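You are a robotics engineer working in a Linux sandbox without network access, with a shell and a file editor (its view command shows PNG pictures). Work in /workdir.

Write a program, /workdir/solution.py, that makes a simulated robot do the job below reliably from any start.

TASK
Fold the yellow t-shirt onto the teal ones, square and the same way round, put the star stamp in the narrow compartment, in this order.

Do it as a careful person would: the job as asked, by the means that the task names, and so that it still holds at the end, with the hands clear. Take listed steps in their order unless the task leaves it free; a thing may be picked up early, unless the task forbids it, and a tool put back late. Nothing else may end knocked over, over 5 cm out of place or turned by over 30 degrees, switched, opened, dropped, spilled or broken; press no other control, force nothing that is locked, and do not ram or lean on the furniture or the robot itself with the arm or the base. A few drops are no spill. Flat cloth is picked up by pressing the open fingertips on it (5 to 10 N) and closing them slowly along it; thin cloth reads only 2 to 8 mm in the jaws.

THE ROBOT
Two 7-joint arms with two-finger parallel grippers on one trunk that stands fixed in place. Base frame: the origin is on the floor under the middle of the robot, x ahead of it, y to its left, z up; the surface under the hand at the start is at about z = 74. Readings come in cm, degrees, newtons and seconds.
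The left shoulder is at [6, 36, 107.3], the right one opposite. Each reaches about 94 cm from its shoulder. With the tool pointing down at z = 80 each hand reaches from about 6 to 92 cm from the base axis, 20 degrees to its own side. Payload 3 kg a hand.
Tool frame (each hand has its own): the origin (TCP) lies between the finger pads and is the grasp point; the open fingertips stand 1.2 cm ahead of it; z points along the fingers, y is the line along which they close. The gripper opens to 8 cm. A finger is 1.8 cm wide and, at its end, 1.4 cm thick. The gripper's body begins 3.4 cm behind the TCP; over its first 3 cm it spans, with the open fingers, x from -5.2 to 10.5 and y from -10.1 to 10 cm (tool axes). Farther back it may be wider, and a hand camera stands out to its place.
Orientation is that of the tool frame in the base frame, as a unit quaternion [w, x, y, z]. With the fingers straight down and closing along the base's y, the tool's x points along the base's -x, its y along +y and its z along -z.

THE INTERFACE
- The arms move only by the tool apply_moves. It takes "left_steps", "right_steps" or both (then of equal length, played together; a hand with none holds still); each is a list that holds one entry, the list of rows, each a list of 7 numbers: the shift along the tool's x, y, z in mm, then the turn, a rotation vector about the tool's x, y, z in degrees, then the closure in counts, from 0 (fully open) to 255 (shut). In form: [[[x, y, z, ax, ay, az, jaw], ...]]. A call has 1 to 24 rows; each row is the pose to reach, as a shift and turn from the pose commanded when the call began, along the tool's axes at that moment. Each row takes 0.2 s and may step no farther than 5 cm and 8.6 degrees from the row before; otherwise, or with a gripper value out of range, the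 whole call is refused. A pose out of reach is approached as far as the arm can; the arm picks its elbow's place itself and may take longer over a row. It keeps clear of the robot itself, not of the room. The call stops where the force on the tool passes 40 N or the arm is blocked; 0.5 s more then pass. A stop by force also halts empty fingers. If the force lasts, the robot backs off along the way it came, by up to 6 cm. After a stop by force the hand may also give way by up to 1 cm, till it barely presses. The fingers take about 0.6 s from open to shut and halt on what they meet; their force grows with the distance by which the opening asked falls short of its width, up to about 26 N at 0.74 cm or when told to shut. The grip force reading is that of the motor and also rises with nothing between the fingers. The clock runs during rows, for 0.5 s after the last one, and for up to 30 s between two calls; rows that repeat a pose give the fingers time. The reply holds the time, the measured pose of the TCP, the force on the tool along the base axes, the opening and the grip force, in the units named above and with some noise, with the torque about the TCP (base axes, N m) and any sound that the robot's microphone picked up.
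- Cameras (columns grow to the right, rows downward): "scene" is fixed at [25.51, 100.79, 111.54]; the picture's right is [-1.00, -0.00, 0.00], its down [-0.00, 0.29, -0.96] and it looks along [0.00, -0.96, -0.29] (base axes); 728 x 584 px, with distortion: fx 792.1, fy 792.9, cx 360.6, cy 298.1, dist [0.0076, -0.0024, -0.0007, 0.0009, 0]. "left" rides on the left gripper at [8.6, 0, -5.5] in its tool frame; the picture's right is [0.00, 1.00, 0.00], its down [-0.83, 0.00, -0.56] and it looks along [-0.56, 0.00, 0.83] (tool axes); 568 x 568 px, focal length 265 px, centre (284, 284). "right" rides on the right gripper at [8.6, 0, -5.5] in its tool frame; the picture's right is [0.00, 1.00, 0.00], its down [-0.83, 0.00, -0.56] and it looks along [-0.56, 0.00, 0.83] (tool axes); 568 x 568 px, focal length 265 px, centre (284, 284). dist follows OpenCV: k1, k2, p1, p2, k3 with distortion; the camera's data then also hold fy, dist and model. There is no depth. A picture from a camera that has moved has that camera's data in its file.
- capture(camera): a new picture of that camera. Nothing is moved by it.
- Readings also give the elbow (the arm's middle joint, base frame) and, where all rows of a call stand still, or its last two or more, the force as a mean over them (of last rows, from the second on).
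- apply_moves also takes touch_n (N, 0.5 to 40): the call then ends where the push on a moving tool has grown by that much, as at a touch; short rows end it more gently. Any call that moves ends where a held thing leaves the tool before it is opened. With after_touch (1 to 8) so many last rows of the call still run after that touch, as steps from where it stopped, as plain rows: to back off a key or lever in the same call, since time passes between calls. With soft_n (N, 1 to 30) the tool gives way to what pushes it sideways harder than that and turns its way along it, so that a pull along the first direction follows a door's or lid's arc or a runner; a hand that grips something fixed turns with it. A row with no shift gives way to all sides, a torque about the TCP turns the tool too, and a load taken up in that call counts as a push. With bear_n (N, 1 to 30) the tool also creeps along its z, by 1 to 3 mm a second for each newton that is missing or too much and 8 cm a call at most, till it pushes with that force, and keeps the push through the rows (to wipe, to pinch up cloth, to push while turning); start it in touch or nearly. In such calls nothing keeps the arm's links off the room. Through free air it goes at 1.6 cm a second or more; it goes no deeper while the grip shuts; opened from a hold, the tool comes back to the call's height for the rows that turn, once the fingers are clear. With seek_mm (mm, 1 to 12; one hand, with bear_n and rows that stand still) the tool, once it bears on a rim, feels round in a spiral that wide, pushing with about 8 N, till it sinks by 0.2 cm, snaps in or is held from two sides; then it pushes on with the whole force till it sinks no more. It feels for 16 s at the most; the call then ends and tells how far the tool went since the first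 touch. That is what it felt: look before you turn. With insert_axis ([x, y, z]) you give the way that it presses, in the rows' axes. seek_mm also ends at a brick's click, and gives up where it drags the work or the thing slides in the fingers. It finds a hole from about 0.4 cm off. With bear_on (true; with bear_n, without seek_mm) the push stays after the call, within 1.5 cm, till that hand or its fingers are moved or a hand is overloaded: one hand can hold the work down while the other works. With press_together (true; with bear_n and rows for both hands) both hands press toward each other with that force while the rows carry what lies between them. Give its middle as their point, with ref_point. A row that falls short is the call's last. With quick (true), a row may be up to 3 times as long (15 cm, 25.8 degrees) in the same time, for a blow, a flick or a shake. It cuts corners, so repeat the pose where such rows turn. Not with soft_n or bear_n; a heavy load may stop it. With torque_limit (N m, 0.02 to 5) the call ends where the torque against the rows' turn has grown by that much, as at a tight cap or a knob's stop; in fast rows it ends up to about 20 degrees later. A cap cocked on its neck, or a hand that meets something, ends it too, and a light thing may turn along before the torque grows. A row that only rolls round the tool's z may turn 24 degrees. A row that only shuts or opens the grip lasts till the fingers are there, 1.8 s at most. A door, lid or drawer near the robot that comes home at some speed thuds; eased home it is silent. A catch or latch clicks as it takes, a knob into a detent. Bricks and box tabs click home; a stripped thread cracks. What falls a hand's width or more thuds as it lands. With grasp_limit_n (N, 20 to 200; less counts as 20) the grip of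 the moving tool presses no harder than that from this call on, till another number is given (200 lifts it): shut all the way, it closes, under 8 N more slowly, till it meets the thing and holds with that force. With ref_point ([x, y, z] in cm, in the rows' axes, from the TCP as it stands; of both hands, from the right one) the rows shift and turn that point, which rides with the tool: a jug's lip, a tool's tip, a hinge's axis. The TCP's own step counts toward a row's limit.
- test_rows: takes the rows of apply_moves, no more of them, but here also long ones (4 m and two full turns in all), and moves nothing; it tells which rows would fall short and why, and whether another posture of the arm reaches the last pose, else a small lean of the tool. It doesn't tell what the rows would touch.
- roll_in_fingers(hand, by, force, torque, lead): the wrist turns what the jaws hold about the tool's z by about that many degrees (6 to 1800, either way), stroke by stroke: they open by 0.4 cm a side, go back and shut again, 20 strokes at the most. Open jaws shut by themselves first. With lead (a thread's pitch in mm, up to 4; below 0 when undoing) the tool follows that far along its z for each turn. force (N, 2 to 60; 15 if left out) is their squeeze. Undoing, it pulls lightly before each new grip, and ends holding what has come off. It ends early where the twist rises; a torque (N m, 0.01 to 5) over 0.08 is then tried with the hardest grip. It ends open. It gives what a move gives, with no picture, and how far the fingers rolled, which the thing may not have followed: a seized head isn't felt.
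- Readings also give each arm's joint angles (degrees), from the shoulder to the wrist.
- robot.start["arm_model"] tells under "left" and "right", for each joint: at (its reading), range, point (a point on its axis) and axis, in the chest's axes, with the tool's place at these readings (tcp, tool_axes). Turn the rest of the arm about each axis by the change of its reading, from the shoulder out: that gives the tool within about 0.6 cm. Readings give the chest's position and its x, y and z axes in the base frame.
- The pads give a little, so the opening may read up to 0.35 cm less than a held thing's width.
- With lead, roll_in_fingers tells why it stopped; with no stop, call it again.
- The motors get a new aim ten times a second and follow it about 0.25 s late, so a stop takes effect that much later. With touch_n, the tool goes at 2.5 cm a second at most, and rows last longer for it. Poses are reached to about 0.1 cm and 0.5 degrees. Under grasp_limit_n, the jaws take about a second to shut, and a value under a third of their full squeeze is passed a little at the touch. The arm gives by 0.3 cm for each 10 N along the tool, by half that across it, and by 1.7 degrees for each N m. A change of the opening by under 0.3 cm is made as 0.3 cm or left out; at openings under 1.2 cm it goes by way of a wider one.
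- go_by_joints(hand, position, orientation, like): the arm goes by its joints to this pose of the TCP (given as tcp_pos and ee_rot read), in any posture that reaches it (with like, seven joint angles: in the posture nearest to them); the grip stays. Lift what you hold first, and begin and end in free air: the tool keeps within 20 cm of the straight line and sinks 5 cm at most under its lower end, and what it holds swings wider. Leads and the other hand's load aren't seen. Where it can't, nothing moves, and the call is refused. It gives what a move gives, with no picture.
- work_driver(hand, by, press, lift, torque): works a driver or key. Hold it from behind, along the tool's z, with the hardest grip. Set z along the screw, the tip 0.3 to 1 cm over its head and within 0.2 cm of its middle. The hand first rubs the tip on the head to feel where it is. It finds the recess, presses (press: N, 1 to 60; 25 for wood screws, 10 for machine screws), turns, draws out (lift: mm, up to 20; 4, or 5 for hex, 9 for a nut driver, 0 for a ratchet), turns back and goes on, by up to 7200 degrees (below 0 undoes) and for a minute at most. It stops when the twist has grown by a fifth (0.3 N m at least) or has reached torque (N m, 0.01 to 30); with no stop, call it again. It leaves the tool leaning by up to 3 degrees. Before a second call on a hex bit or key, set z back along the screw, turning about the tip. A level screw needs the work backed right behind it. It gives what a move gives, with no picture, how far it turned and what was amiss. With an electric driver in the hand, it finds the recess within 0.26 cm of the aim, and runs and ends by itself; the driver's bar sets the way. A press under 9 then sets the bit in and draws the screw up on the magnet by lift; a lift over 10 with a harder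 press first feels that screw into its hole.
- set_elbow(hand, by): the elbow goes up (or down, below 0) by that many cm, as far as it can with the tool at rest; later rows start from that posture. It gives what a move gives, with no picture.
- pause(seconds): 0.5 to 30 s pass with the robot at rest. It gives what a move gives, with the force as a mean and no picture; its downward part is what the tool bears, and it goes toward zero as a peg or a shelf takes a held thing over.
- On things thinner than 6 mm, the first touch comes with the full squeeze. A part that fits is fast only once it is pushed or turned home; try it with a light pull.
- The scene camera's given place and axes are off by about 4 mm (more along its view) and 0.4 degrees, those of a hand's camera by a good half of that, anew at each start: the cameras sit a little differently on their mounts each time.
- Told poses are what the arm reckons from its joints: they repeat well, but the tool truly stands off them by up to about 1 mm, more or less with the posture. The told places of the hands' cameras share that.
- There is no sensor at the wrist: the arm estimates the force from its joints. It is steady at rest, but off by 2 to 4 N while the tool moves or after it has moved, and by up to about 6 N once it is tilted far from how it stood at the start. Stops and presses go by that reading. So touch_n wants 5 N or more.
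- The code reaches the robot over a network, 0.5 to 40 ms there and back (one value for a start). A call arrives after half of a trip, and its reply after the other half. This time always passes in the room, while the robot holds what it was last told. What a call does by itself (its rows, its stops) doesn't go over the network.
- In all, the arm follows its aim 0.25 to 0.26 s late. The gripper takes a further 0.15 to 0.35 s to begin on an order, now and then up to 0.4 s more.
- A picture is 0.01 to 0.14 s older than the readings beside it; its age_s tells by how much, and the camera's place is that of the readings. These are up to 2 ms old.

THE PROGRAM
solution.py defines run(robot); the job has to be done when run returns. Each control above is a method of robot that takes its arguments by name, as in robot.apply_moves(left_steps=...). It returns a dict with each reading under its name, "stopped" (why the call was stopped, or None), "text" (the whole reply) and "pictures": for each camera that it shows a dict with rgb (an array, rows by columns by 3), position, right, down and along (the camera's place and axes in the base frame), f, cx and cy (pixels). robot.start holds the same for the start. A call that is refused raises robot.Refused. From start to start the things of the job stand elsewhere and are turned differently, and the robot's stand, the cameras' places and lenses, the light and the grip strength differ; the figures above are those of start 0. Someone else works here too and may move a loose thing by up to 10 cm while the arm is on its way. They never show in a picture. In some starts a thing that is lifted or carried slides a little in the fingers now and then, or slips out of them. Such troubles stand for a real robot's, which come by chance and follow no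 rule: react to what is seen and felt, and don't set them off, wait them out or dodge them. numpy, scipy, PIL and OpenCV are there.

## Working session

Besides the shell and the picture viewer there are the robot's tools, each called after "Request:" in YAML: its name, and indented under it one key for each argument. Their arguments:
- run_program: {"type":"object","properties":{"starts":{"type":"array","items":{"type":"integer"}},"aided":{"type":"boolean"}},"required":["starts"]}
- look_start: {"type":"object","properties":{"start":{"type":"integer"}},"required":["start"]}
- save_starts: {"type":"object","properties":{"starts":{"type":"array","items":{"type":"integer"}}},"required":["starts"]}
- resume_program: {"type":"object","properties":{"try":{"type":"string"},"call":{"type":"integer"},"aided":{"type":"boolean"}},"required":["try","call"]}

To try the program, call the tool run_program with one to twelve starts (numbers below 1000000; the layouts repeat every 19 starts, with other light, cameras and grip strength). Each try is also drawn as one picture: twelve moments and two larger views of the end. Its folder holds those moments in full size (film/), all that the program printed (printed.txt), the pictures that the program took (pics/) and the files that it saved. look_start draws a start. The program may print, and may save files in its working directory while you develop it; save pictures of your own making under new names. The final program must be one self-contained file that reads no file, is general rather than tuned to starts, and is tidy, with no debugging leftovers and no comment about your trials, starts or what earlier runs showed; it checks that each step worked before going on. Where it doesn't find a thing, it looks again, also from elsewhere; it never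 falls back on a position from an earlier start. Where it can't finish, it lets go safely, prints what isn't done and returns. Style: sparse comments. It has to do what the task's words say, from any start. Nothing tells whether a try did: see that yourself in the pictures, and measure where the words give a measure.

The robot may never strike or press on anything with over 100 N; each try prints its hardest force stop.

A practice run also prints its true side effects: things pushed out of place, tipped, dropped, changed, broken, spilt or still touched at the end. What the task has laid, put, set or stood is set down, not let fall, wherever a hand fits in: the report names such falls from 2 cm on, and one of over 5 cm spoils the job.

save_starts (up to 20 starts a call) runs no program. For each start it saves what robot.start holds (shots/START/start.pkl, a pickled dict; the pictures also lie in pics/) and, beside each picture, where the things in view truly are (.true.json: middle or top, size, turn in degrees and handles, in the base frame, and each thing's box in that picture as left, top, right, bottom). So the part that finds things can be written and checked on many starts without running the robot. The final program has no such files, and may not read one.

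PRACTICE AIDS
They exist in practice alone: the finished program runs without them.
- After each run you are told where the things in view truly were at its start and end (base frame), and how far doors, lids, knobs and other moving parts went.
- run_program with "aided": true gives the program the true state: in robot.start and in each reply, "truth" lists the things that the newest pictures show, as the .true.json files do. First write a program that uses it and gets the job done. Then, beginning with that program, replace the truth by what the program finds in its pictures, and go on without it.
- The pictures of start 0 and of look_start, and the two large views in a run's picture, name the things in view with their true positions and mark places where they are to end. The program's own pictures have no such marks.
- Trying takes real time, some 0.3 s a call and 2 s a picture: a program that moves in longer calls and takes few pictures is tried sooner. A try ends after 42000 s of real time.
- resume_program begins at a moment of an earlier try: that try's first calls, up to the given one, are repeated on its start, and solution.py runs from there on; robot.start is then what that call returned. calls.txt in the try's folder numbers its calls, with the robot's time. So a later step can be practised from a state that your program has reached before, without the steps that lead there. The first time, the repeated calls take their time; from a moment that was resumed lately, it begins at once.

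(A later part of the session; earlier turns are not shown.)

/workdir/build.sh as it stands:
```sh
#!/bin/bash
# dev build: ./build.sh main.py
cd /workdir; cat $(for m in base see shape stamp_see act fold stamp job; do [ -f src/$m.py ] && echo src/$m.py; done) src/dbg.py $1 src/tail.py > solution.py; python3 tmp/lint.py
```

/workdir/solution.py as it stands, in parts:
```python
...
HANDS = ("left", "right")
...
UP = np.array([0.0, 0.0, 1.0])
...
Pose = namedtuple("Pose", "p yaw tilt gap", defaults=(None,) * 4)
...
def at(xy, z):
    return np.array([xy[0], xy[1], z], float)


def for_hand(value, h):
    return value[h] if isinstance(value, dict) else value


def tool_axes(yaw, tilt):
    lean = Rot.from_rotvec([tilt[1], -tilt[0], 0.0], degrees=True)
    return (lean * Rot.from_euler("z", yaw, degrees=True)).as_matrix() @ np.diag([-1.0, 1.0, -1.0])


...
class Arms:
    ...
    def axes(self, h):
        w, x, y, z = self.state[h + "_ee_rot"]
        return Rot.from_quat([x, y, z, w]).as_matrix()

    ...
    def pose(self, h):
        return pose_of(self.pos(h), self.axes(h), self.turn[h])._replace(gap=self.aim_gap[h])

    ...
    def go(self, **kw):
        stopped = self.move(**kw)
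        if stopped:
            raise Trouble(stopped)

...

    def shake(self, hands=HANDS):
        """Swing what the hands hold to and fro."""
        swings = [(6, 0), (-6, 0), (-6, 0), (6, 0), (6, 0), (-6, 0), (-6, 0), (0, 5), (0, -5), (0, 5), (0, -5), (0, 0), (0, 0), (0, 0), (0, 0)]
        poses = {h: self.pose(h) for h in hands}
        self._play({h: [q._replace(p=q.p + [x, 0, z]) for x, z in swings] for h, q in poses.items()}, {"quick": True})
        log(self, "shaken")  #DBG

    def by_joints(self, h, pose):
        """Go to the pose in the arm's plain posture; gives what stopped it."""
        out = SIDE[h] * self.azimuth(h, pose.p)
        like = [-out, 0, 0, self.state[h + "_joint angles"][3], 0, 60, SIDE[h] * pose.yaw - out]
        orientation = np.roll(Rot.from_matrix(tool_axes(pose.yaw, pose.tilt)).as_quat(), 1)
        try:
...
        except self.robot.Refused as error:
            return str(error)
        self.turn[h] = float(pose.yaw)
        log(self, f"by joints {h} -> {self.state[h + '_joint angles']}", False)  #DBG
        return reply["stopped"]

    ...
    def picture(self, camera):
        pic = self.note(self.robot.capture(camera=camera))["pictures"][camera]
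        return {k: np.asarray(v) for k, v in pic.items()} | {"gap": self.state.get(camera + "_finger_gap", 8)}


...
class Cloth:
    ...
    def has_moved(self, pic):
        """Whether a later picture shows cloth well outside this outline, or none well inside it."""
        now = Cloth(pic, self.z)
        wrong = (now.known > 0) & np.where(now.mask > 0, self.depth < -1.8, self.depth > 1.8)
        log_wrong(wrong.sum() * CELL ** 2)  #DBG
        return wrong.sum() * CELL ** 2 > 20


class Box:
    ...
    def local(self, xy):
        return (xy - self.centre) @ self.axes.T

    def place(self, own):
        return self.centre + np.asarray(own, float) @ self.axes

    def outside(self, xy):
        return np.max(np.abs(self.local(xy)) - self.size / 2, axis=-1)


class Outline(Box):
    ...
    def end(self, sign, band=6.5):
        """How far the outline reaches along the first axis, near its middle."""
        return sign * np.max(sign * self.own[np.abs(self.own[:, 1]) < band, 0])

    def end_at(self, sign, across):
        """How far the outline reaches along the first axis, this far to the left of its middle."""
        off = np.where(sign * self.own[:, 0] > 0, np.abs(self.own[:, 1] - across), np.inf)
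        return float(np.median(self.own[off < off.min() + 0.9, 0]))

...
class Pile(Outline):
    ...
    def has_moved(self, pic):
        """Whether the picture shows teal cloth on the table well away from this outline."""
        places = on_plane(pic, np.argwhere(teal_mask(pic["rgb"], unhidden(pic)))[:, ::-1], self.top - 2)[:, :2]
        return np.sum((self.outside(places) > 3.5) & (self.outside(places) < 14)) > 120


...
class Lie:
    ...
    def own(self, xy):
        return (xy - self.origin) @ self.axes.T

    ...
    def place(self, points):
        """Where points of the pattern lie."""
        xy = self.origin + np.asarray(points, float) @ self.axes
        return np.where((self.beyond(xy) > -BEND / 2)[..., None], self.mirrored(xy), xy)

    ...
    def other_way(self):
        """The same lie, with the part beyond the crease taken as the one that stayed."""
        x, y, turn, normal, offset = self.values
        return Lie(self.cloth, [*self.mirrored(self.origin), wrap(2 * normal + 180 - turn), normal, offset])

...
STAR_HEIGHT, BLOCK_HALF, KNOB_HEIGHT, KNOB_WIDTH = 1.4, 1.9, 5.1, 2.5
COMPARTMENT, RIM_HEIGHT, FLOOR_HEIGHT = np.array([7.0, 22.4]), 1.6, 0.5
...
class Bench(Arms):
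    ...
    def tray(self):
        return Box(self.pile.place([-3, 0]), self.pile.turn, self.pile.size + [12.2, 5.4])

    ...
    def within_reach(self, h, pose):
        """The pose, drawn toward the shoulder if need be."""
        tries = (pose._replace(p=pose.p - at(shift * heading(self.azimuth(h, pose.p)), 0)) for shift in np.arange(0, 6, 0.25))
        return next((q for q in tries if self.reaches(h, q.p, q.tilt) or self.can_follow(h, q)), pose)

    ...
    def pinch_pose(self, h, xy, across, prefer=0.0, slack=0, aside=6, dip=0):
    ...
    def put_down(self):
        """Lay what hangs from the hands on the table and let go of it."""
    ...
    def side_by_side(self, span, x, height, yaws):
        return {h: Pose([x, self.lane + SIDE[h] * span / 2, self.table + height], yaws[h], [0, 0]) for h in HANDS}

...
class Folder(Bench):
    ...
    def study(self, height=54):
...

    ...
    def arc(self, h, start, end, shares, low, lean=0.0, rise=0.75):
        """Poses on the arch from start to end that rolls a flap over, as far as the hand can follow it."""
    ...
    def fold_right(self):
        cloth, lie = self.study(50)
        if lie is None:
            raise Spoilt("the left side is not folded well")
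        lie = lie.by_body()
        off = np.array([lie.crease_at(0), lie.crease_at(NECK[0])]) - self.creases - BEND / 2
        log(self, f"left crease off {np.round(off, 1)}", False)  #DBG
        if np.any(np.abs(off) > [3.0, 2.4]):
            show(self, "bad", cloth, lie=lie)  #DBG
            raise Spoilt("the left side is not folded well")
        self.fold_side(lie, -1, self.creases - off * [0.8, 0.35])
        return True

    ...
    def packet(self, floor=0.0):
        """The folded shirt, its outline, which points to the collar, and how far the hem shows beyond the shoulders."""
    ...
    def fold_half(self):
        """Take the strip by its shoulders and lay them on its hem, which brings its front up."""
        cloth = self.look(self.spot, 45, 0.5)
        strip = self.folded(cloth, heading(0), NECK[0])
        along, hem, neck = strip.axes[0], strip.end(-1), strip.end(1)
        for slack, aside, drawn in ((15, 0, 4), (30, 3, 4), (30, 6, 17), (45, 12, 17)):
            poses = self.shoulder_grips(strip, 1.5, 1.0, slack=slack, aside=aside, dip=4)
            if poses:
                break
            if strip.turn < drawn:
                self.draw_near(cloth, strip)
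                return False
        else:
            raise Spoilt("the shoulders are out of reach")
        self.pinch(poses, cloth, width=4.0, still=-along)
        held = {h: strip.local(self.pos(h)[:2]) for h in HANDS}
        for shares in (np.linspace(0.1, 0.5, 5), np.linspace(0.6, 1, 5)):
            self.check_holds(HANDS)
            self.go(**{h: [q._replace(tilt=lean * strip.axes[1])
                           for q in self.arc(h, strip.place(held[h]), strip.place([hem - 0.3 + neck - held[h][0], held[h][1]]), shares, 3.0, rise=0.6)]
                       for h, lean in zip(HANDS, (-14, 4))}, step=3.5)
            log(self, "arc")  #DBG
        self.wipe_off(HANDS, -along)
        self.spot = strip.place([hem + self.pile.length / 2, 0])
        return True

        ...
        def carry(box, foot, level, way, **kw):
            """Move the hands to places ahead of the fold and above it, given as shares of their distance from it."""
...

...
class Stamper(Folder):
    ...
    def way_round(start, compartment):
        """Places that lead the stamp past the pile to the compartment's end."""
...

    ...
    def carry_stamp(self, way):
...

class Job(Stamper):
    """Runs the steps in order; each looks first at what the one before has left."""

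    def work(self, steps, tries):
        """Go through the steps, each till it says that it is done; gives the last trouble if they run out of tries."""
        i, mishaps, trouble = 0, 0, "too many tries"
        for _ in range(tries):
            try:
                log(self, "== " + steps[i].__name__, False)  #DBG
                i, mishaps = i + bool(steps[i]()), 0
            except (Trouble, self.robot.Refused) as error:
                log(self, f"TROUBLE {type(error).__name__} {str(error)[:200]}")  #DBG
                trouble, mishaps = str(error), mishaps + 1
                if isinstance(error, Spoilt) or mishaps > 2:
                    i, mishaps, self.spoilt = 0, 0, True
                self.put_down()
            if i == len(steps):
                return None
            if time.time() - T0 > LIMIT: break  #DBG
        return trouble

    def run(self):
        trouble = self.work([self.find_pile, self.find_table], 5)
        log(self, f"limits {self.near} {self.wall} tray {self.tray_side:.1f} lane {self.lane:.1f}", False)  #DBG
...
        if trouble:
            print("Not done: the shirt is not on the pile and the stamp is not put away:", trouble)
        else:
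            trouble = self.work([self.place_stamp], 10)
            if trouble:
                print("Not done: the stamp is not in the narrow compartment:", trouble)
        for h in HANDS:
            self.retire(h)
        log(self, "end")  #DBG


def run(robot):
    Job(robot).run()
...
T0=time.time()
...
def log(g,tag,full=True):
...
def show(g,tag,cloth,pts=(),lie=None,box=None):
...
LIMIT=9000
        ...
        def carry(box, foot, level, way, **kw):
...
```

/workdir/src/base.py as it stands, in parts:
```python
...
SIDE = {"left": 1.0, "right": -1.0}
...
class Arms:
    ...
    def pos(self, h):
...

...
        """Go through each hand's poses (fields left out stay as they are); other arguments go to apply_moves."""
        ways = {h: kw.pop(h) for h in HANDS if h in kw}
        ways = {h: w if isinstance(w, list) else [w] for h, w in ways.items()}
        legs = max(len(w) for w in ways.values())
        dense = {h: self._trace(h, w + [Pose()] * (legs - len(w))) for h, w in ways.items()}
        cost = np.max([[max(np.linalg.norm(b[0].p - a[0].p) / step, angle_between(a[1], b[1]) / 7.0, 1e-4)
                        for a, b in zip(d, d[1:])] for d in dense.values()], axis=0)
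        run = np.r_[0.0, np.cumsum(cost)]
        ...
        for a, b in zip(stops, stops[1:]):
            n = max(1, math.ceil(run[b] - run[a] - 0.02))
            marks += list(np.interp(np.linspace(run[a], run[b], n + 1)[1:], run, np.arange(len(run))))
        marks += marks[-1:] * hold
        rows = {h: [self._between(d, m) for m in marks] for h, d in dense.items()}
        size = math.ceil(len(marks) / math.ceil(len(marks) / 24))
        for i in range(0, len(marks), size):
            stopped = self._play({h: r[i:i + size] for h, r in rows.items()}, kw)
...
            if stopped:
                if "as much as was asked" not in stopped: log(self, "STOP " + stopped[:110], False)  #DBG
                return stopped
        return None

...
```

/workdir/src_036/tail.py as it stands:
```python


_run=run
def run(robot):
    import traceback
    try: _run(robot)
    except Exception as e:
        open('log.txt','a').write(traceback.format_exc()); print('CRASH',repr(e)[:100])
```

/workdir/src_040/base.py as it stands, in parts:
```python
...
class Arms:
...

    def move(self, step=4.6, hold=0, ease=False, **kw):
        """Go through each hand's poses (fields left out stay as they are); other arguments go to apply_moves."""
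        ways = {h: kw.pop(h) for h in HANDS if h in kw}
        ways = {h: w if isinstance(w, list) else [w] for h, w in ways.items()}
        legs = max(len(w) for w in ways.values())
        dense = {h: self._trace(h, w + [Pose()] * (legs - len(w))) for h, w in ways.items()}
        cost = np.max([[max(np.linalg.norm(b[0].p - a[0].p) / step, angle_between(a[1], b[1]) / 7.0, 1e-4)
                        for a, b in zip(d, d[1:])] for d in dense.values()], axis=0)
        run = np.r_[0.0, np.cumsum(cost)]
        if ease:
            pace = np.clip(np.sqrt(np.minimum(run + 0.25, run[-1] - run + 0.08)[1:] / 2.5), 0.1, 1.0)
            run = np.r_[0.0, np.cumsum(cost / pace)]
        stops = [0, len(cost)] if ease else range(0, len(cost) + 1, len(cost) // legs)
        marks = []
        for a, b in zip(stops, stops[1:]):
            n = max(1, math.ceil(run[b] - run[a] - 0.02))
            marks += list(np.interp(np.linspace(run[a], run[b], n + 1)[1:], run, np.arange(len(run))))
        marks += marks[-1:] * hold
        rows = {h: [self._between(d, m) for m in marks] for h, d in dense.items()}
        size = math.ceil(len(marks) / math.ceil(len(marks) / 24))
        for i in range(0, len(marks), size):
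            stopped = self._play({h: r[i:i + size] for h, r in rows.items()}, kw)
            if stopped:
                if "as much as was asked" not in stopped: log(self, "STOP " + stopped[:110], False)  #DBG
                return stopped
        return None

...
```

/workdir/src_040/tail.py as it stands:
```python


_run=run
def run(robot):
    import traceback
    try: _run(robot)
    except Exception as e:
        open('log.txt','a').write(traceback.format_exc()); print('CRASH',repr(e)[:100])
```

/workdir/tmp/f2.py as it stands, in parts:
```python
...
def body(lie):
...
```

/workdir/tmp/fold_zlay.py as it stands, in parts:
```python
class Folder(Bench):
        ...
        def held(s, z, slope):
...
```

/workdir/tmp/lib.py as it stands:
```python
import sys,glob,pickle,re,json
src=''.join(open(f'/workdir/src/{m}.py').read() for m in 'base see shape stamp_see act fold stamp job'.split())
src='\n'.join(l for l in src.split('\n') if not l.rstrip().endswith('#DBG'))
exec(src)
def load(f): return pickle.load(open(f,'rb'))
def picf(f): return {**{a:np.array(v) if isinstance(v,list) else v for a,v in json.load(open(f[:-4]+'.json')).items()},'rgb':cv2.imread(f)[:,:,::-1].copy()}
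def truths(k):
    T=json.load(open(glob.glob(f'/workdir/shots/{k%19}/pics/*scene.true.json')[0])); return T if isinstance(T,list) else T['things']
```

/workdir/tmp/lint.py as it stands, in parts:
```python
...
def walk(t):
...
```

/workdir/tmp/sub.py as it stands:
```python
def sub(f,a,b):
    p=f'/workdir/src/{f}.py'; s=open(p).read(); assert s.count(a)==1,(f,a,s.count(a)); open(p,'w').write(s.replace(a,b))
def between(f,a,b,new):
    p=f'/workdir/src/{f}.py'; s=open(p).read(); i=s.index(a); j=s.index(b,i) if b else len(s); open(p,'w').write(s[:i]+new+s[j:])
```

Request:
run_program:
  starts: [132]
  aided: true

```text
start 132: the program ran to its end; ended at 471 s after 221 calls; force stops 0; side effects: none; picture: runs/043_start132/film.png
truly, at the start (base frame, cm): yellow t-shirt middle [65.0, -44.1, 76.2], its own corners (two of the hem, then the upper outer ends) [[59.5, -44.4, 74.3], [65.6, -43.7, 74.2], [65.8, -51.1, 74.1], [65.1, -31.8, 74.2]], the middle of its top edge [70.6, -42.5, 74.2], 22% lying open; star stamp middle [31.0, 47.5, 77.1], turned -102.0 degrees; narrow compartment top [33.2, 31.9, 74.5], turned -94.0 degrees; folded teal t-shirt middle [49.1, 30.6, 77.6], turned -93.0 degrees; folded teal t-shirt middle [49.7, 30.4, 75.5], turned -94.0 degrees; shirt tray middle [46.0, 31.0, 74.8], turned -94.0 degrees
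truly, at the end (base frame, cm): yellow t-shirt middle [65.0, -44.1, 76.2], its own corners (two of the hem, then the upper outer ends) [[59.5, -44.4, 74.3], [65.6, -43.7, 74.2], [65.8, -51.1, 74.1], [65.1, -31.8, 74.2]], the middle of its top edge [70.6, -42.5, 74.2], 22% lying open; star stamp middle [31.0, 47.5, 77.1], turned -102.0 degrees; narrow compartment top [33.2, 31.9, 74.5], turned -94.0 degrees; folded teal t-shirt middle [49.1, 30.6, 77.6], turned -93.0 degrees; folded teal t-shirt middle [49.7, 30.4, 75.5], turned -94.0 degrees; shirt tray middle [46.0, 31.0, 74.8], turned -94.0 degrees; towel middle [58.3, 74.0, 76.4], its own corners [[53.9, 86.5, 74.1], [63.9, 75.8, 74.1], [46.9, 65.8, 74.5], [61.0, 85.0, 76.7]], 16% lying open
```

```bash
cd /workdir && grep -v "^     own" runs/043_start132/log.txt | head -9 | cut -c1-200;  grep -E "RES|SHORT|Trace|Error" runs/043_start132/log.txt | cut -c1-230 | sed 's/out of reach,approached as far as the arm can//'
```

```text
[by joints left -> [-10.6,8.2,0.2,125.7,-0.1,46.1,-10.3]] t=2.9 c=2 r=1
[by joints right -> [-5.8,8.3,-4.7,125.6,1.0,46.2,-11.1]] t=5.5 c=4 r=3
[pinched] t=18.3 c=13 r=12 L=[54.5,-2.0,77.4] 0.77 R=[54.4,-15.6,77.4] 0.6 j=[16,43,22,-43][6,31,15,-62]
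[carry] t=21.4 c=14 r=13 L=[45.8,-2.0,102.1] 0.77 R=[45.9,-15.4,102.7] 0.6 j=[6,2,37,-50][-1,-17,26,-75]
[carry] t=25.2 c=15 r=15 L=[36.7,37.7,102.5] 0.77 R=[36.0,24.2,103.0] 0.6 j=[-9,-42,2,-104][28,26,41,-13]
[SHORT ['left','right'] [array([56.,37.,81.]),array([56.,23.,81.])] right hand out of reach,approached as far as the arm can: row 4 (row 4: the arm would meet the other arm; short by 1.8 cm and 0.0 de
[STOP the left arm fell short] t=27.0 c=16 r=17
[carry] t=27.0 c=16 r=17 L=[39.2,37.5,95.9] 0.77 R=[36.9,24.2,96.5] 0.6 j=[0,-28,-6,-101][29,31,38,-12]
[RES 13.4 [6,6] [None,None,'the left arm fell short'] j=[   0.  -28.   -6.  165.    5.   44. -101.] [ 29.  31.  38. 100. -22.  51. -12.]] t=27.0 c=16 r=17
[SHORT ['left','right'] [array([56.,37.,81.]),array([56.,23.,81.])] right hand : row 4 (row 4: the arm would meet the other arm; short by 1.8 cm and 0.0 degrees)] t=27.0 c=16 r=17
[RES 13.4 [6,6] [None,None,'the left arm fell short'] j=[   0.  -28.   -6.  165.    5.   44. -101.] [ 29.  31.  38. 100. -22.  51. -12.]] t=27.0 c=16 r=17
[RES 12.8 [6,6] [None,None,None] j=[  -5.   20.    4.  136.   12.   24. -105.] [ 30.  63.  31.  66. -30.  53. -26.]] t=61.3 c=33 r=38
[RES 12.2 [6,6] [None,None,None] j=[-75.  58.  69. 131. -70.  51. -51.] [ 30.  64.  31.  65. -29.  53. -26.]] t=97.1 c=50 r=60
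[SHORT ['left','right'] [array([56.,36.,81.]),array([56.,24.,81.])] right hand : row 4 (row 4: the arm would meet the other arm; short by 1.8 cm and 0.0 degrees)] t=131.7 c=67 r=82
[RES 12.8 [10,6] [None,None,'the left arm fell short'] j=[ 48. -49. -62. 162. -40.  55. -69.] [ 26.  34.  43.  99. -25.  52. -10.]] t=131.7 c=67 r=82
[RES 12.2 [10,6] [None,None,None] j=[ 118.  -38. -126.  134.  -42.   31.  -69.] [ 30.  64.  31.  65. -30.  54. -26.]] t=170.9 c=84 r=106
[RES 11.6 [10,6] [None,None,None] j=[ 120.  -36. -127.  134.  -39.   31.  -70.] [ 30.  64.  31.  64. -30.  54. -26.]] t=209.1 c=101 r=129
[RES 12.8 [6,10] [None,None,None] j=[   3.   20.   -4.  136.   17.   25. -109.] [ 26.  64.  35.  70. -33.  48. -24.]] t=249.1 c=118 r=153
[RES 12.2 [6,10] [None,None,None] j=[   4.   20.   -4.  136.   18.   25. -109.] [ 26.  64.  35.  69. -33.  48. -25.]] t=283.7 c=135 r=175
[RES 11.6 [6,10] [None,None,None] j=[  -3.   20.    2.  136.   13.   24. -105.] [ 29.  63.  31.  68. -28.  48. -27.]] t=321.9 c=152 r=199
[RES 12.2 [10,10] [None,None,None] j=[ -12.   21.   11.  136.   15.   25. -108.] [ 28.  62.  31.  70. -28.  47. -27.]] t=359.1 c=169 r=224
[RES 11.6 [10,10] [None,None,None] j=[  -5.   21.    5.  136.   20.   25. -111.] [ 29.  63.  31.  69. -28.  48. -27.]] t=392.7 c=186 r=245
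[RES 11.6 [14,6] [None,None,None] j=[ 114.  -42. -122.  134.  -42.   32.  -70.] [ 33.  64.  27.  64. -25.  53. -28.]] t=430.5 c=203 r=270
[RES 11.6 [6,14] [None,None,None] j=[   6.   20.   -6.  136.   20.   25. -110.] [ 25.  63.  35.  73. -31.  43. -26.]] t=470.0 c=220 r=297
```

```bash
cd /workdir && python3 - <<'E'
exec(open('/workdir/tmp/sub.py').read())
sub('base','def move(self, step=4.6, hold=0, ease=False, **kw):','def move(self, step=4.6, hold=0, ease=False, retries=2, **kw):')
sub('base','''            if stopped:
                if "as much''','''            if stopped and retries and len(rows) == 2 and "meet the other arm" in self.state["text"]:
                # Go on from here with the wrists leaning apart.
                done = i + int(np.argmin([np.linalg.norm(q.p - self.pos("right")) for q in rows["right"][i:i + size]]))
                rest = {h: [q._replace(tilt=q.tilt - [0, 5 * SIDE[h]]) for q in r[done:]] for h, r in rows.items()}
                return self.move(step, retries=retries - 1, **rest, **kw)
            if stopped:
                if "as much''')
E
sed -i 's/for sep,lean in \[.*/for sep,lean in [(13.4,(6,6)),(12.8,(10,6)),(13.4,(6,3)),(13.0,(2,2)),(12.8,(10,6)),(13.4,(6,6))]:/' tmp/e21.py && ./build.sh tmp/e21.py
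```

```text
(no output)
```

Request:
run_program:
  starts: [132]
  aided: true

```text
start 132: the program ran to its end; ended at 233 s after 105 calls; force stops 0; side effects: none; picture: runs/044_start132/film.png
truly, at the start (base frame, cm): yellow t-shirt middle [65.0, -44.1, 76.2], its own corners (two of the hem, then the upper outer ends) [[59.5, -44.4, 74.3], [65.6, -43.7, 74.2], [65.8, -51.1, 74.1], [65.1, -31.8, 74.2]], the middle of its top edge [70.6, -42.5, 74.2], 22% lying open; star stamp middle [31.0, 47.5, 77.1], turned -102.0 degrees; narrow compartment top [33.2, 31.9, 74.5], turned -94.0 degrees; folded teal t-shirt middle [49.1, 30.6, 77.6], turned -93.0 degrees; folded teal t-shirt middle [49.7, 30.4, 75.5], turned -94.0 degrees; shirt tray middle [46.0, 31.0, 74.8], turned -94.0 degrees
truly, at the end (base frame, cm): yellow t-shirt middle [65.0, -44.1, 76.2], its own corners (two of the hem, then the upper outer ends) [[59.5, -44.4, 74.3], [65.6, -43.7, 74.2], [65.8, -51.1, 74.1], [65.1, -31.8, 74.2]], the middle of its top edge [70.6, -42.5, 74.2], 22% lying open; star stamp middle [31.0, 47.5, 77.1], turned -102.0 degrees; narrow compartment top [33.2, 31.9, 74.5], turned -94.0 degrees; folded teal t-shirt middle [49.1, 30.6, 77.6], turned -93.0 degrees; folded teal t-shirt middle [49.7, 30.4, 75.5], turned -94.0 degrees; shirt tray middle [46.0, 31.0, 74.8], turned -94.0 degrees; towel middle [58.3, 74.0, 76.4], its own corners [[53.9, 86.5, 74.1], [63.9, 75.8, 74.1], [46.9, 65.8, 74.5], [61.0, 85.0, 76.7]], 16% lying open
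```

```bash
cd /workdir && grep -E "RES|SHORT|Trace|Error" runs/044_start132/log.txt | cut -c1-230 | sed 's/out of reach,approached as far as the arm can//'
```

```text
[RES 13.4 [6,6] [None,None,None] j=[  -5.   20.    4.  136.   11.   24. -104.] [ 29.  63.  32.  68. -31.  53. -25.]] t=27.4 c=16 r=24
[SHORT ['left','right'] [array([56.,36.,81.]),array([56.,24.,81.])] right hand : row 4 (row 4: the arm would meet the other arm; short by 1.8 cm and 0.0 degrees)] t=65.6 c=33 r=56
[RES 12.8 [10,6] [None,None,None] j=[ 111.  -45. -121.  133.  -44.   35.  -70.] [ 29.  61.  29.  72. -24.  45. -28.]] t=69.5 c=34 r=59
[RES 13.4 [6,3] [None,None,None] j=[ 115.  -41. -122.  133.  -52.   37.  -61.] [ 34.  63.  25.  64. -24.  56. -28.]] t=111.1 c=51 r=92
[RES 13.0 [2,2] [None,None,None] j=[-74.  57.  70. 131. -73.  54. -48.] [ 33.  64.  27.  62. -28.  58. -26.]] t=148.5 c=68 r=122
[SHORT ['left','right'] [array([56.,36.,81.]),array([56.,24.,81.])] right hand : row 4 (row 4: the arm would meet the other arm; short by 1.8 cm and 0.0 degrees)] t=185.3 c=85 r=149
[RES 12.8 [10,6] [None,None,None] j=[ 111.  -45. -120.  133.  -45.   35.  -70.] [ 30.  61.  28.  72. -24.  45. -28.]] t=188.4 c=86 r=151
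[SHORT ['left','right'] [array([56.,37.,81.]),array([56.,23.,81.])] right hand : row 4 (row 4: the arm would meet the other arm; short by 1.8 cm and 0.0 degrees)] t=228.1 c=103 r=183
[RES 13.4 [6,6] [None,None,None] j=[   9.   21.  -10.  135.   32.   29. -121.] [ 29.  60.  28.  72. -24.  45. -29.]] t=231.3 c=104 r=185
```

```bash
cd /workdir && python3 - <<'E'
exec(open('/workdir/tmp/sub.py').read())
between('job','    def work(self','    def run(self','''    def work(self, steps, tries):
        """Go through the steps, each till it says that it is done; gives the last trouble if they run out of tries."""
        i, mishaps, trouble = 0, 0, "too many tries"
        for _ in range(tries):
            try:
                if mishaps:
                    self.put_down()
                log(self, "== " + steps[i].__name__, False)  #DBG
                i, mishaps = i + bool(steps[i]()), 0
            except (Trouble, self.robot.Refused, *UNREADABLE) as error:
                log(self, f"TROUBLE {type(error).__name__} {str(error)[:200]}")  #DBG
                trouble, mishaps = str(error) or "a step failed", mishaps + 1
                if isinstance(error, Spoilt) or mishaps % 3 == 0:
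                    i, self.spoilt = 0, True
            if i == len(steps):
                return None
            if time.time() - T0 > LIMIT: break  #DBG
        self.put_down()
        return trouble

''')
sub('job','''class Job(Stamper):''','''# What the fits raise on a picture that shows nothing like the thing they look for.
UNREADABLE = (ValueError, IndexError, cv2.error)


class Job(Stamper):''')
sub('job','''        trouble = trouble or self.work([self.spread, self.smooth, self.fold_left, self.fold_right, self.fold_half, self.turn_round, self.stack], 64)
''','''        folding = [self.spread, self.smooth, self.fold_left, self.fold_right, self.fold_half, self.turn_round, self.stack]
        trouble = trouble or self.work(folding, 64)
''')
sub('base','''    def shake(self, hands=HANDS):''','''    def shake(self):''')
sub('base','''        poses = {h: self.pose(h) for h in hands}
        self._play''','''        poses = {h: self.pose(h) for h in HANDS}
        self._play''')
E
cat > final.sh <<'E'
#!/bin/bash
cd /workdir; cat src/{base,see,shape,stamp_see,act,fold,stamp,job}.py | grep -v '#DBG$' > solution.py; python3 tmp/lint.py
E
chmod +x final.sh; ./final.sh; python3 -m py_compile solution.py; wc solution.py; awk 'length>140{print FILENAME": "FNR": "length}' solution.py | wc -l; grep -n -i -E "log\(|show\(|snap|truth|open\(|DBG|pickle|time\." solution.py; python3 - <<'E'
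import ast,re
src=open('/workdir/solution.py').read(); t=ast.parse(src)
names={n.name for n in ast.walk(t) if isinstance(n,(ast.FunctionDef,ast.ClassDef))}|{n.id for n in ast.walk(t) if isinstance(n,ast.Name) and isinstance(n.ctx,ast.Store)}|{n.attr for n in ast.walk(t) if isinstance(n,ast.Attribute) and isinstance(n.ctx,ast.Store)}|{a.arg for n in ast.walk(t) if isinstance(n,ast.arguments) for a in n.args}
print([n for n in names if len(re.findall(r'\b'+n+r'\b',src))<2])
for f in ast.walk(t):
    if isinstance(f,ast.FunctionDef):
        st={n.id for n in ast.walk(f) if isinstance(n,ast.Name) and isinstance(n.ctx,ast.Store)}|{a.arg for a in f.args.args}
        ld={n.id for n in ast.walk(f) if isinstance(n,ast.Name) and isinstance(n.ctx,ast.Load)}
        if st-ld-{'_','self'}: print(f.name,st-ld-{'_','self'})
E
which black ruff flake8 pyflakes 2>/dev/null
```

```text
 1636  9934 81303 solution.py
15
254:    im = np.log(cv2.GaussianBlur(rgb.astype(np.float32), (0, 0), blur) + 6)
763:    light = np.log(pic["rgb"].mean(-1) + 6)
[]
other_way {'y', 'x'}
fold_right {'cloth'}
```

```bash
cd /workdir && awk 'length>135{print FNR": "length": "$0}' solution.py
```

```text
198: 143:         swings = [(6, 0), (-6, 0), (-6, 0), (6, 0), (6, 0), (-6, 0), (-6, 0), (0, 5), (0, -5), (0, 5), (0, -5), (0, 0), (0, 0), (0, 0), (0, 0)]
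208: 142:             reply = self.note(self.robot.go_by_joints(hand=h, position=list(map(float, pose.p)), orientation=orientation.tolist(), like=like))
726: 149:     fit = min((optimize.least_squares(misfit, [*start, turn, STAR_HEIGHT], x_scale=[1, 1, 20, 1]) for turn in (0, 22, 45, 67)), key=lambda f: f.cost)
950: 136:         if cloth is not None and np.linalg.norm(cloth.centre - self.doubted) > 0.8 and cloth.has_moved(self.picture(next(iter(poses)))):
989: 148:             ways[h] = [self.within_reach(h, here._replace(p=here.p + at(for_hand(way, h) * s, z) + apart * (z > 2), gap=gap)) for s, z, gap in path]
1045: 153:         path = [self.side_by_side(span, x, z, yaws) for x, z in ((far - 1, drop - 1), (far - 8, drop - 8), (end + 7, 7.5), (end + 2.5, 3.5), (end, 2.0))]
1280: 139:             poses[h] = self.pinch_pose(h, box.place([box.end_at(1, across) - bite, across]), box.axes[0], box.turn - 90 * SIDE[h], **style)
1312: 151:                            for q in self.arc(h, strip.place(held[h]), strip.place([hem - 0.3 + neck - held[h][0], held[h][1]]), shares, 3.0, rise=0.6)]
1355: 151:         off = np.r_[pile.end(-1) - own[:, 0].min(), own[:, 0].max() - pile.end(1), np.abs([own[:, 1].min(), own[:, 1].max()]) - pile.size[1] / 2] - 0.7
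1391: 144:             self.go(**{h: [Pose(at(box.place([foot + ahead * hang, across]), level + up * hang), yaws[h] + box.turn, -6 * SIDE[h] * box.axes[1])
1395: 141:         carry(packet, packet.end(-1), self.table + floor + 2, [(1, 0.1), (0.9, 0.4), (0.6, 0.85), (0.5, 1.15), (0.5, 1.5)], step=3.5, hold=2)
1403: 145:         carry(pile, foot, pile.top + 2.6, [(-0.13, 0.88), (0.15, 0.86), (0.45, 0.66), (0.8, 0.28), (0.92, 0.08), (0.97, 0.02)], step=2.5, hold=1)
1493: 153:         under = np.where(self.pile.outside(body[:, :2]) < 0.5, self.pile.top + 3.5, self.table + 0.7 + RIM_HEIGHT * (self.tray.outside(body[:, :2]) < 1))
1501: 148:         holds = [(point, pitch) for point in (KNOB_HEIGHT, STAR_HEIGHT) for pitch in range(-120, 121, 5) if abs(pitch) >= 60 or point > STAR_HEIGHT]
1555: 145:         past = self.way_round(foot[:2], compartment) + list(compartment.place([[-2, min(aside, clear)], [-2, -clear]])) if aside > -clear else []
1557: 155:         self.carry_stamp([Pose(at(grip.p, z))] + [Pose(at(xy, z), tilt=[0, 0]) for xy in past] + [goal._replace(p=at(goal.p, z)), Pose(goal.p + 1.5 * UP)])
1587: 149:         way = [grip._replace(p=grip.p + rise, gap=0)] + [over._replace(p=at(xy, over.p[2])) for xy in self.way_round(foot[:2], compartment)] + [over]
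```

```bash
cd /workdir && python3 - <<'E'
exec(open('/workdir/tmp/sub.py').read())
sub('base','''        swings = [(6, 0), (-6, 0), (-6, 0), (6, 0), (6, 0), (-6, 0), (-6, 0), (0, 5), (0, -5), (0, 5), (0, -5), (0, 0), (0, 0), (0, 0), (0, 0)]
''','''        swings = [(x, 0) for x in (6, -6, -6, 6, 6, -6, -6)] + [(0, z) for z in (5, -5, 5, -5, 0, 0, 0, 0)]
''')
sub('base','''        orientation = np.roll(Rot.from_matrix(tool_axes(pose.yaw, pose.tilt)).as_quat(), 1)
''','''        orientation = np.roll(Rot.from_matrix(tool_axes(pose.yaw, pose.tilt)).as_quat(), 1).tolist()
''')
sub('base','orientation=orientation.tolist(), like','orientation=orientation, like')
sub('stamp_see','''    fit = min((optimize.least_squares(misfit, [*start, turn, STAR_HEIGHT], x_scale=[1, 1, 20, 1]) for turn in (0, 22, 45, 67)), key=lambda f: f.cost)
''','''    fit = min((optimize.least_squares(misfit, [*start, turn, STAR_HEIGHT], x_scale=[1, 1, 20, 1])
               for turn in (0, 22, 45, 67)), key=lambda f: f.cost)
''')
sub('act','''        if cloth is not None and np.linalg.norm(cloth.centre - self.doubted) > 0.8 and cloth.has_moved(self.picture(next(iter(poses)))):
''','''        unchecked = cloth is not None and np.linalg.norm(cloth.centre - self.doubted) > 0.8
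        if unchecked and cloth.has_moved(self.picture(next(iter(poses)))):
''')
sub('act','''            ways[h] = [self.within_reach(h, here._replace(p=here.p + at(for_hand(way, h) * s, z) + apart * (z > 2), gap=gap)) for s, z, gap in path]
''','''            ways[h] = [self.within_reach(h, here._replace(p=here.p + at(for_hand(way, h) * s, z) + apart * (z > 2), gap=gap))
                       for s, z, gap in path]
''')
sub('act','''        path = [self.side_by_side(span, x, z, yaws) for x, z in ((far - 1, drop - 1), (far - 8, drop - 8), (end + 7, 7.5), (end + 2.5, 3.5), (end, 2.0))]
''','''        places = (far - 1, drop - 1), (far - 8, drop - 8), (end + 7, 7.5), (end + 2.5, 3.5), (end, 2.0)
        path = [self.side_by_side(span, x, z, yaws) for x, z in places]
''')
sub('fold','''            poses[h] = self.pinch_pose(h, box.place([box.end_at(1, across) - bite, across]), box.axes[0], box.turn - 90 * SIDE[h], **style)
''','''            spot = box.place([box.end_at(1, across) - bite, across])
            poses[h] = self.pinch_pose(h, spot, box.axes[0], box.turn - 90 * SIDE[h], **style)
''')
sub('fold','''        held = {h: strip.local(self.pos(h)[:2]) for h in HANDS}
''','''        held = {h: strip.local(self.pos(h)[:2]) for h in HANDS}
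        spans = {h: strip.place([own, [hem - 0.3 + neck - own[0], own[1]]]) for h, own in held.items()}
''')
sub('fold','''            self.go(**{h: [q._replace(tilt=lean * strip.axes[1])
                           for q in self.arc(h, strip.place(held[h]), strip.place([hem - 0.3 + neck - held[h][0], held[h][1]]), shares, 3.0, rise=0.6)]
''','''            self.go(**{h: [q._replace(tilt=lean * strip.axes[1]) for q in self.arc(h, *spans[h], shares, 3.0, rise=0.6)]
''')
sub('fold','''        off = np.r_[pile.end(-1) - own[:, 0].min(), own[:, 0].max() - pile.end(1), np.abs([own[:, 1].min(), own[:, 1].max()]) - pile.size[1] / 2] - 0.7
''','''        low, high = own.min(0), own.max(0)
        off = np.r_[pile.end(-1) - low[0], high[0] - pile.end(1), np.abs([low[1], high[1]]) - pile.size[1] / 2] - 0.7
''')
sub('fold','''            self.go(**{h: [Pose(at(box.place([foot + ahead * hang, across]), level + up * hang), yaws[h] + box.turn, -6 * SIDE[h] * box.axes[1])
                           for ahead, up in way] for h, (hang, across) in held.items()}, **kw)
''','''            self.go(**{h: [Pose(at(box.place([foot + ahead * hang, across]), level + up * hang),
                                yaws[h] + box.turn, -6 * SIDE[h] * box.axes[1]) for ahead, up in way]
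                       for h, (hang, across) in held.items()}, **kw)
''')
sub('fold','''        carry(packet, packet.end(-1), self.table + floor + 2, [(1, 0.1), (0.9, 0.4), (0.6, 0.85), (0.5, 1.15), (0.5, 1.5)], step=3.5, hold=2)
''','''        lift = (1, 0.1), (0.9, 0.4), (0.6, 0.85), (0.5, 1.15), (0.5, 1.5)
        lay = (-0.13, 0.88), (0.15, 0.86), (0.45, 0.66), (0.8, 0.28), (0.92, 0.08), (0.97, 0.02)
        carry(packet, packet.end(-1), self.table + floor + 2, lift, step=3.5, hold=2)
''')
sub('fold','''[(-0.13, 0.88), (0.15, 0.86), (0.45, 0.66), (0.8, 0.28), (0.92, 0.08), (0.97, 0.02)], step=2.5''','''lay, step=2.5''')
sub('fold','''        cloth, lie = self.study(50)
''','''        lie = self.study(50)[1]
''')
sub('fold','''            show(self, "bad", cloth, lie=lie)  #DBG''','''            show(self, "bad", lie.cloth, lie=lie)  #DBG''')
sub('shape','''        x, y, turn, normal, offset = self.values''','''        turn, normal, offset = self.values[2:]''')
sub('stamp','''        under = np.where(self.pile.outside(body[:, :2]) < 0.5, self.pile.top + 3.5, self.table + 0.7 + RIM_HEIGHT * (self.tray.outside(body[:, :2]) < 1))
''','''        ground = self.table + 0.7 + RIM_HEIGHT * (self.tray.outside(body[:, :2]) < 1)
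        under = np.where(self.pile.outside(body[:, :2]) < 0.5, self.pile.top + 3.5, ground)
''')
sub('stamp','''        holds = [(point, pitch) for point in (KNOB_HEIGHT, STAR_HEIGHT) for pitch in range(-120, 121, 5) if abs(pitch) >= 60 or point > STAR_HEIGHT]
''','''        holds = [(point, pitch) for point in (KNOB_HEIGHT, STAR_HEIGHT) for pitch in range(-120, 121, 5)
                 if abs(pitch) >= 60 or point > STAR_HEIGHT]
''')
sub('stamp','''        past = self.way_round(foot[:2], compartment) + list(compartment.place([[-2, min(aside, clear)], [-2, -clear]])) if aside > -clear else []
        z = max(self.table + 8.4, grip.p[2] + 2)
        self.carry_stamp([Pose(at(grip.p, z))] + [Pose(at(xy, z), tilt=[0, 0]) for xy in past] + [goal._replace(p=at(goal.p, z)), Pose(goal.p + 1.5 * UP)])
''','''        past = self.way_round(foot[:2], compartment) + list(compartment.place([[-2, min(aside, clear)], [-2, -clear]]))
        z = max(self.table + 8.4, grip.p[2] + 2)
        way = [Pose(at(xy, z), tilt=[0, 0]) for xy in past if aside > -clear]
        self.carry_stamp([Pose(at(grip.p, z)), *way, goal._replace(p=at(goal.p, z)), Pose(goal.p + 1.5 * UP)])
''')
sub('stamp','''        way = [grip._replace(p=grip.p + rise, gap=0)] + [over._replace(p=at(xy, over.p[2])) for xy in self.way_round(foot[:2], compartment)] + [over]
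''','''        past = [over._replace(p=at(xy, over.p[2])) for xy in self.way_round(foot[:2], compartment)]
        way = [grip._replace(p=grip.p + rise, gap=0), *past, over]
''')
sub('job','''                if mishaps:
                    self.put_down()
''','''                if mishaps:
                    print("Trying again:", trouble)
                    self.put_down()
''')
E
./final.sh; python3 -m py_compile solution.py; awk 'length>135{print FNR": "length": "$0}' solution.py; sed -n '/^# What the fits/,$p' solution.py; diff -r src_040 src | grep -c '^[<>]'; python3 tmp/k3.py | cut -c1-150
```

```text
# What the fits raise on a picture that shows nothing like the thing they look for.
UNREADABLE = (ValueError, IndexError, cv2.error)


class Job(Stamper):
    """Runs the steps in order; each looks first at what the one before has left."""

    def work(self, steps, tries):
        """Go through the steps, each till it says that it is done; gives the last trouble if they run out of tries."""
        i, mishaps, trouble = 0, 0, "too many tries"
        for _ in range(tries):
            try:
                if mishaps:
                    print("Trying again:", trouble)
                    self.put_down()
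                i, mishaps = i + bool(steps[i]()), 0
            except (Trouble, self.robot.Refused, *UNREADABLE) as error:
                trouble, mishaps = str(error) or "a step failed", mishaps + 1
                if isinstance(error, Spoilt) or mishaps % 3 == 0:
                    i, self.spoilt = 0, True
            if i == len(steps):
                return None
        self.put_down()
        return trouble

    def run(self):
        trouble = self.work([self.find_pile, self.find_table], 5)
        folding = [self.spread, self.smooth, self.fold_left, self.fold_right, self.fold_half, self.turn_round, self.stack]
        trouble = trouble or self.work(folding, 64)
        if trouble:
            print("Not done: the shirt is not on the pile and the stamp is not put away:", trouble)
        else:
            trouble = self.work([self.place_stamp], 10)
            if trouble:
                print("Not done: the stamp is not in the narrow compartment:", trouble)
        for h in HANDS:
            self.retire(h)


def run(robot):
    Job(robot).run()
163
0 axis [ 0.1   1.   -0.01] grip [36.5 40.  76.2] 84 [ -4. -36.] pt 5.4 goal [46.9 -6.3 79.8] 30 [35. 20.] -> axis [0.22 0.13 0.97] 0.0s
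1 axis [0.28 0.96 0.02] grip [46.  45.4 76.2] 74 [-12. -42.] pt 5.5 goal [46.9 -8.1 79.9] 30 [26. 15.] -> axis [0.22 0.13 0.97] 0.0s
3 the tipped stamp is out of reach
4 axis [-0.91 -0.42  0.  ] grip [41.1 16.7 76.9] -155 [31. 15.] pt 5.4 goal [ 45.1 -14.1  79.8] -150 [-35. -20.] -> axis [-0.22 -0.13  0.97] 0.0s
6 axis [ 0.67 -0.74  0.  ] grip [52.3 35.3 76.2] -48 [-0. -0.] pt 5.1 goal [ 40.9 -15.5  76.4] -180 [-0. -0.] -> axis [-1.  0.  0.] 0.0s
6 axis [-1.  0.  0.] grip [ 40.5 -15.5  76.3] -180 [45.  0.] pt 5.5 goal [ 44.9 -15.5  79.9] -180 [-30.  -0.] -> axis [-0.26  0.    0.97] 0.0s
8 the tipped stamp is out of reach
11 axis [-0.08 -0.38  0.92] grip [34.1 25.1 80.3] -77 [ 5. 22.] pt 5.6 goal [ 46.  -14.2  79.6] -90 [ 0. -0.] -> axis [-0. -0.  1.] 0.0s
```

```bash
cd /workdir && cp -r src src_045 2>/dev/null; ./final.sh; wc -l solution.py; grep -n -i "truth\|open(\|DBG\|start [0-9]" solution.py | head
```

```text
1650 solution.py
```

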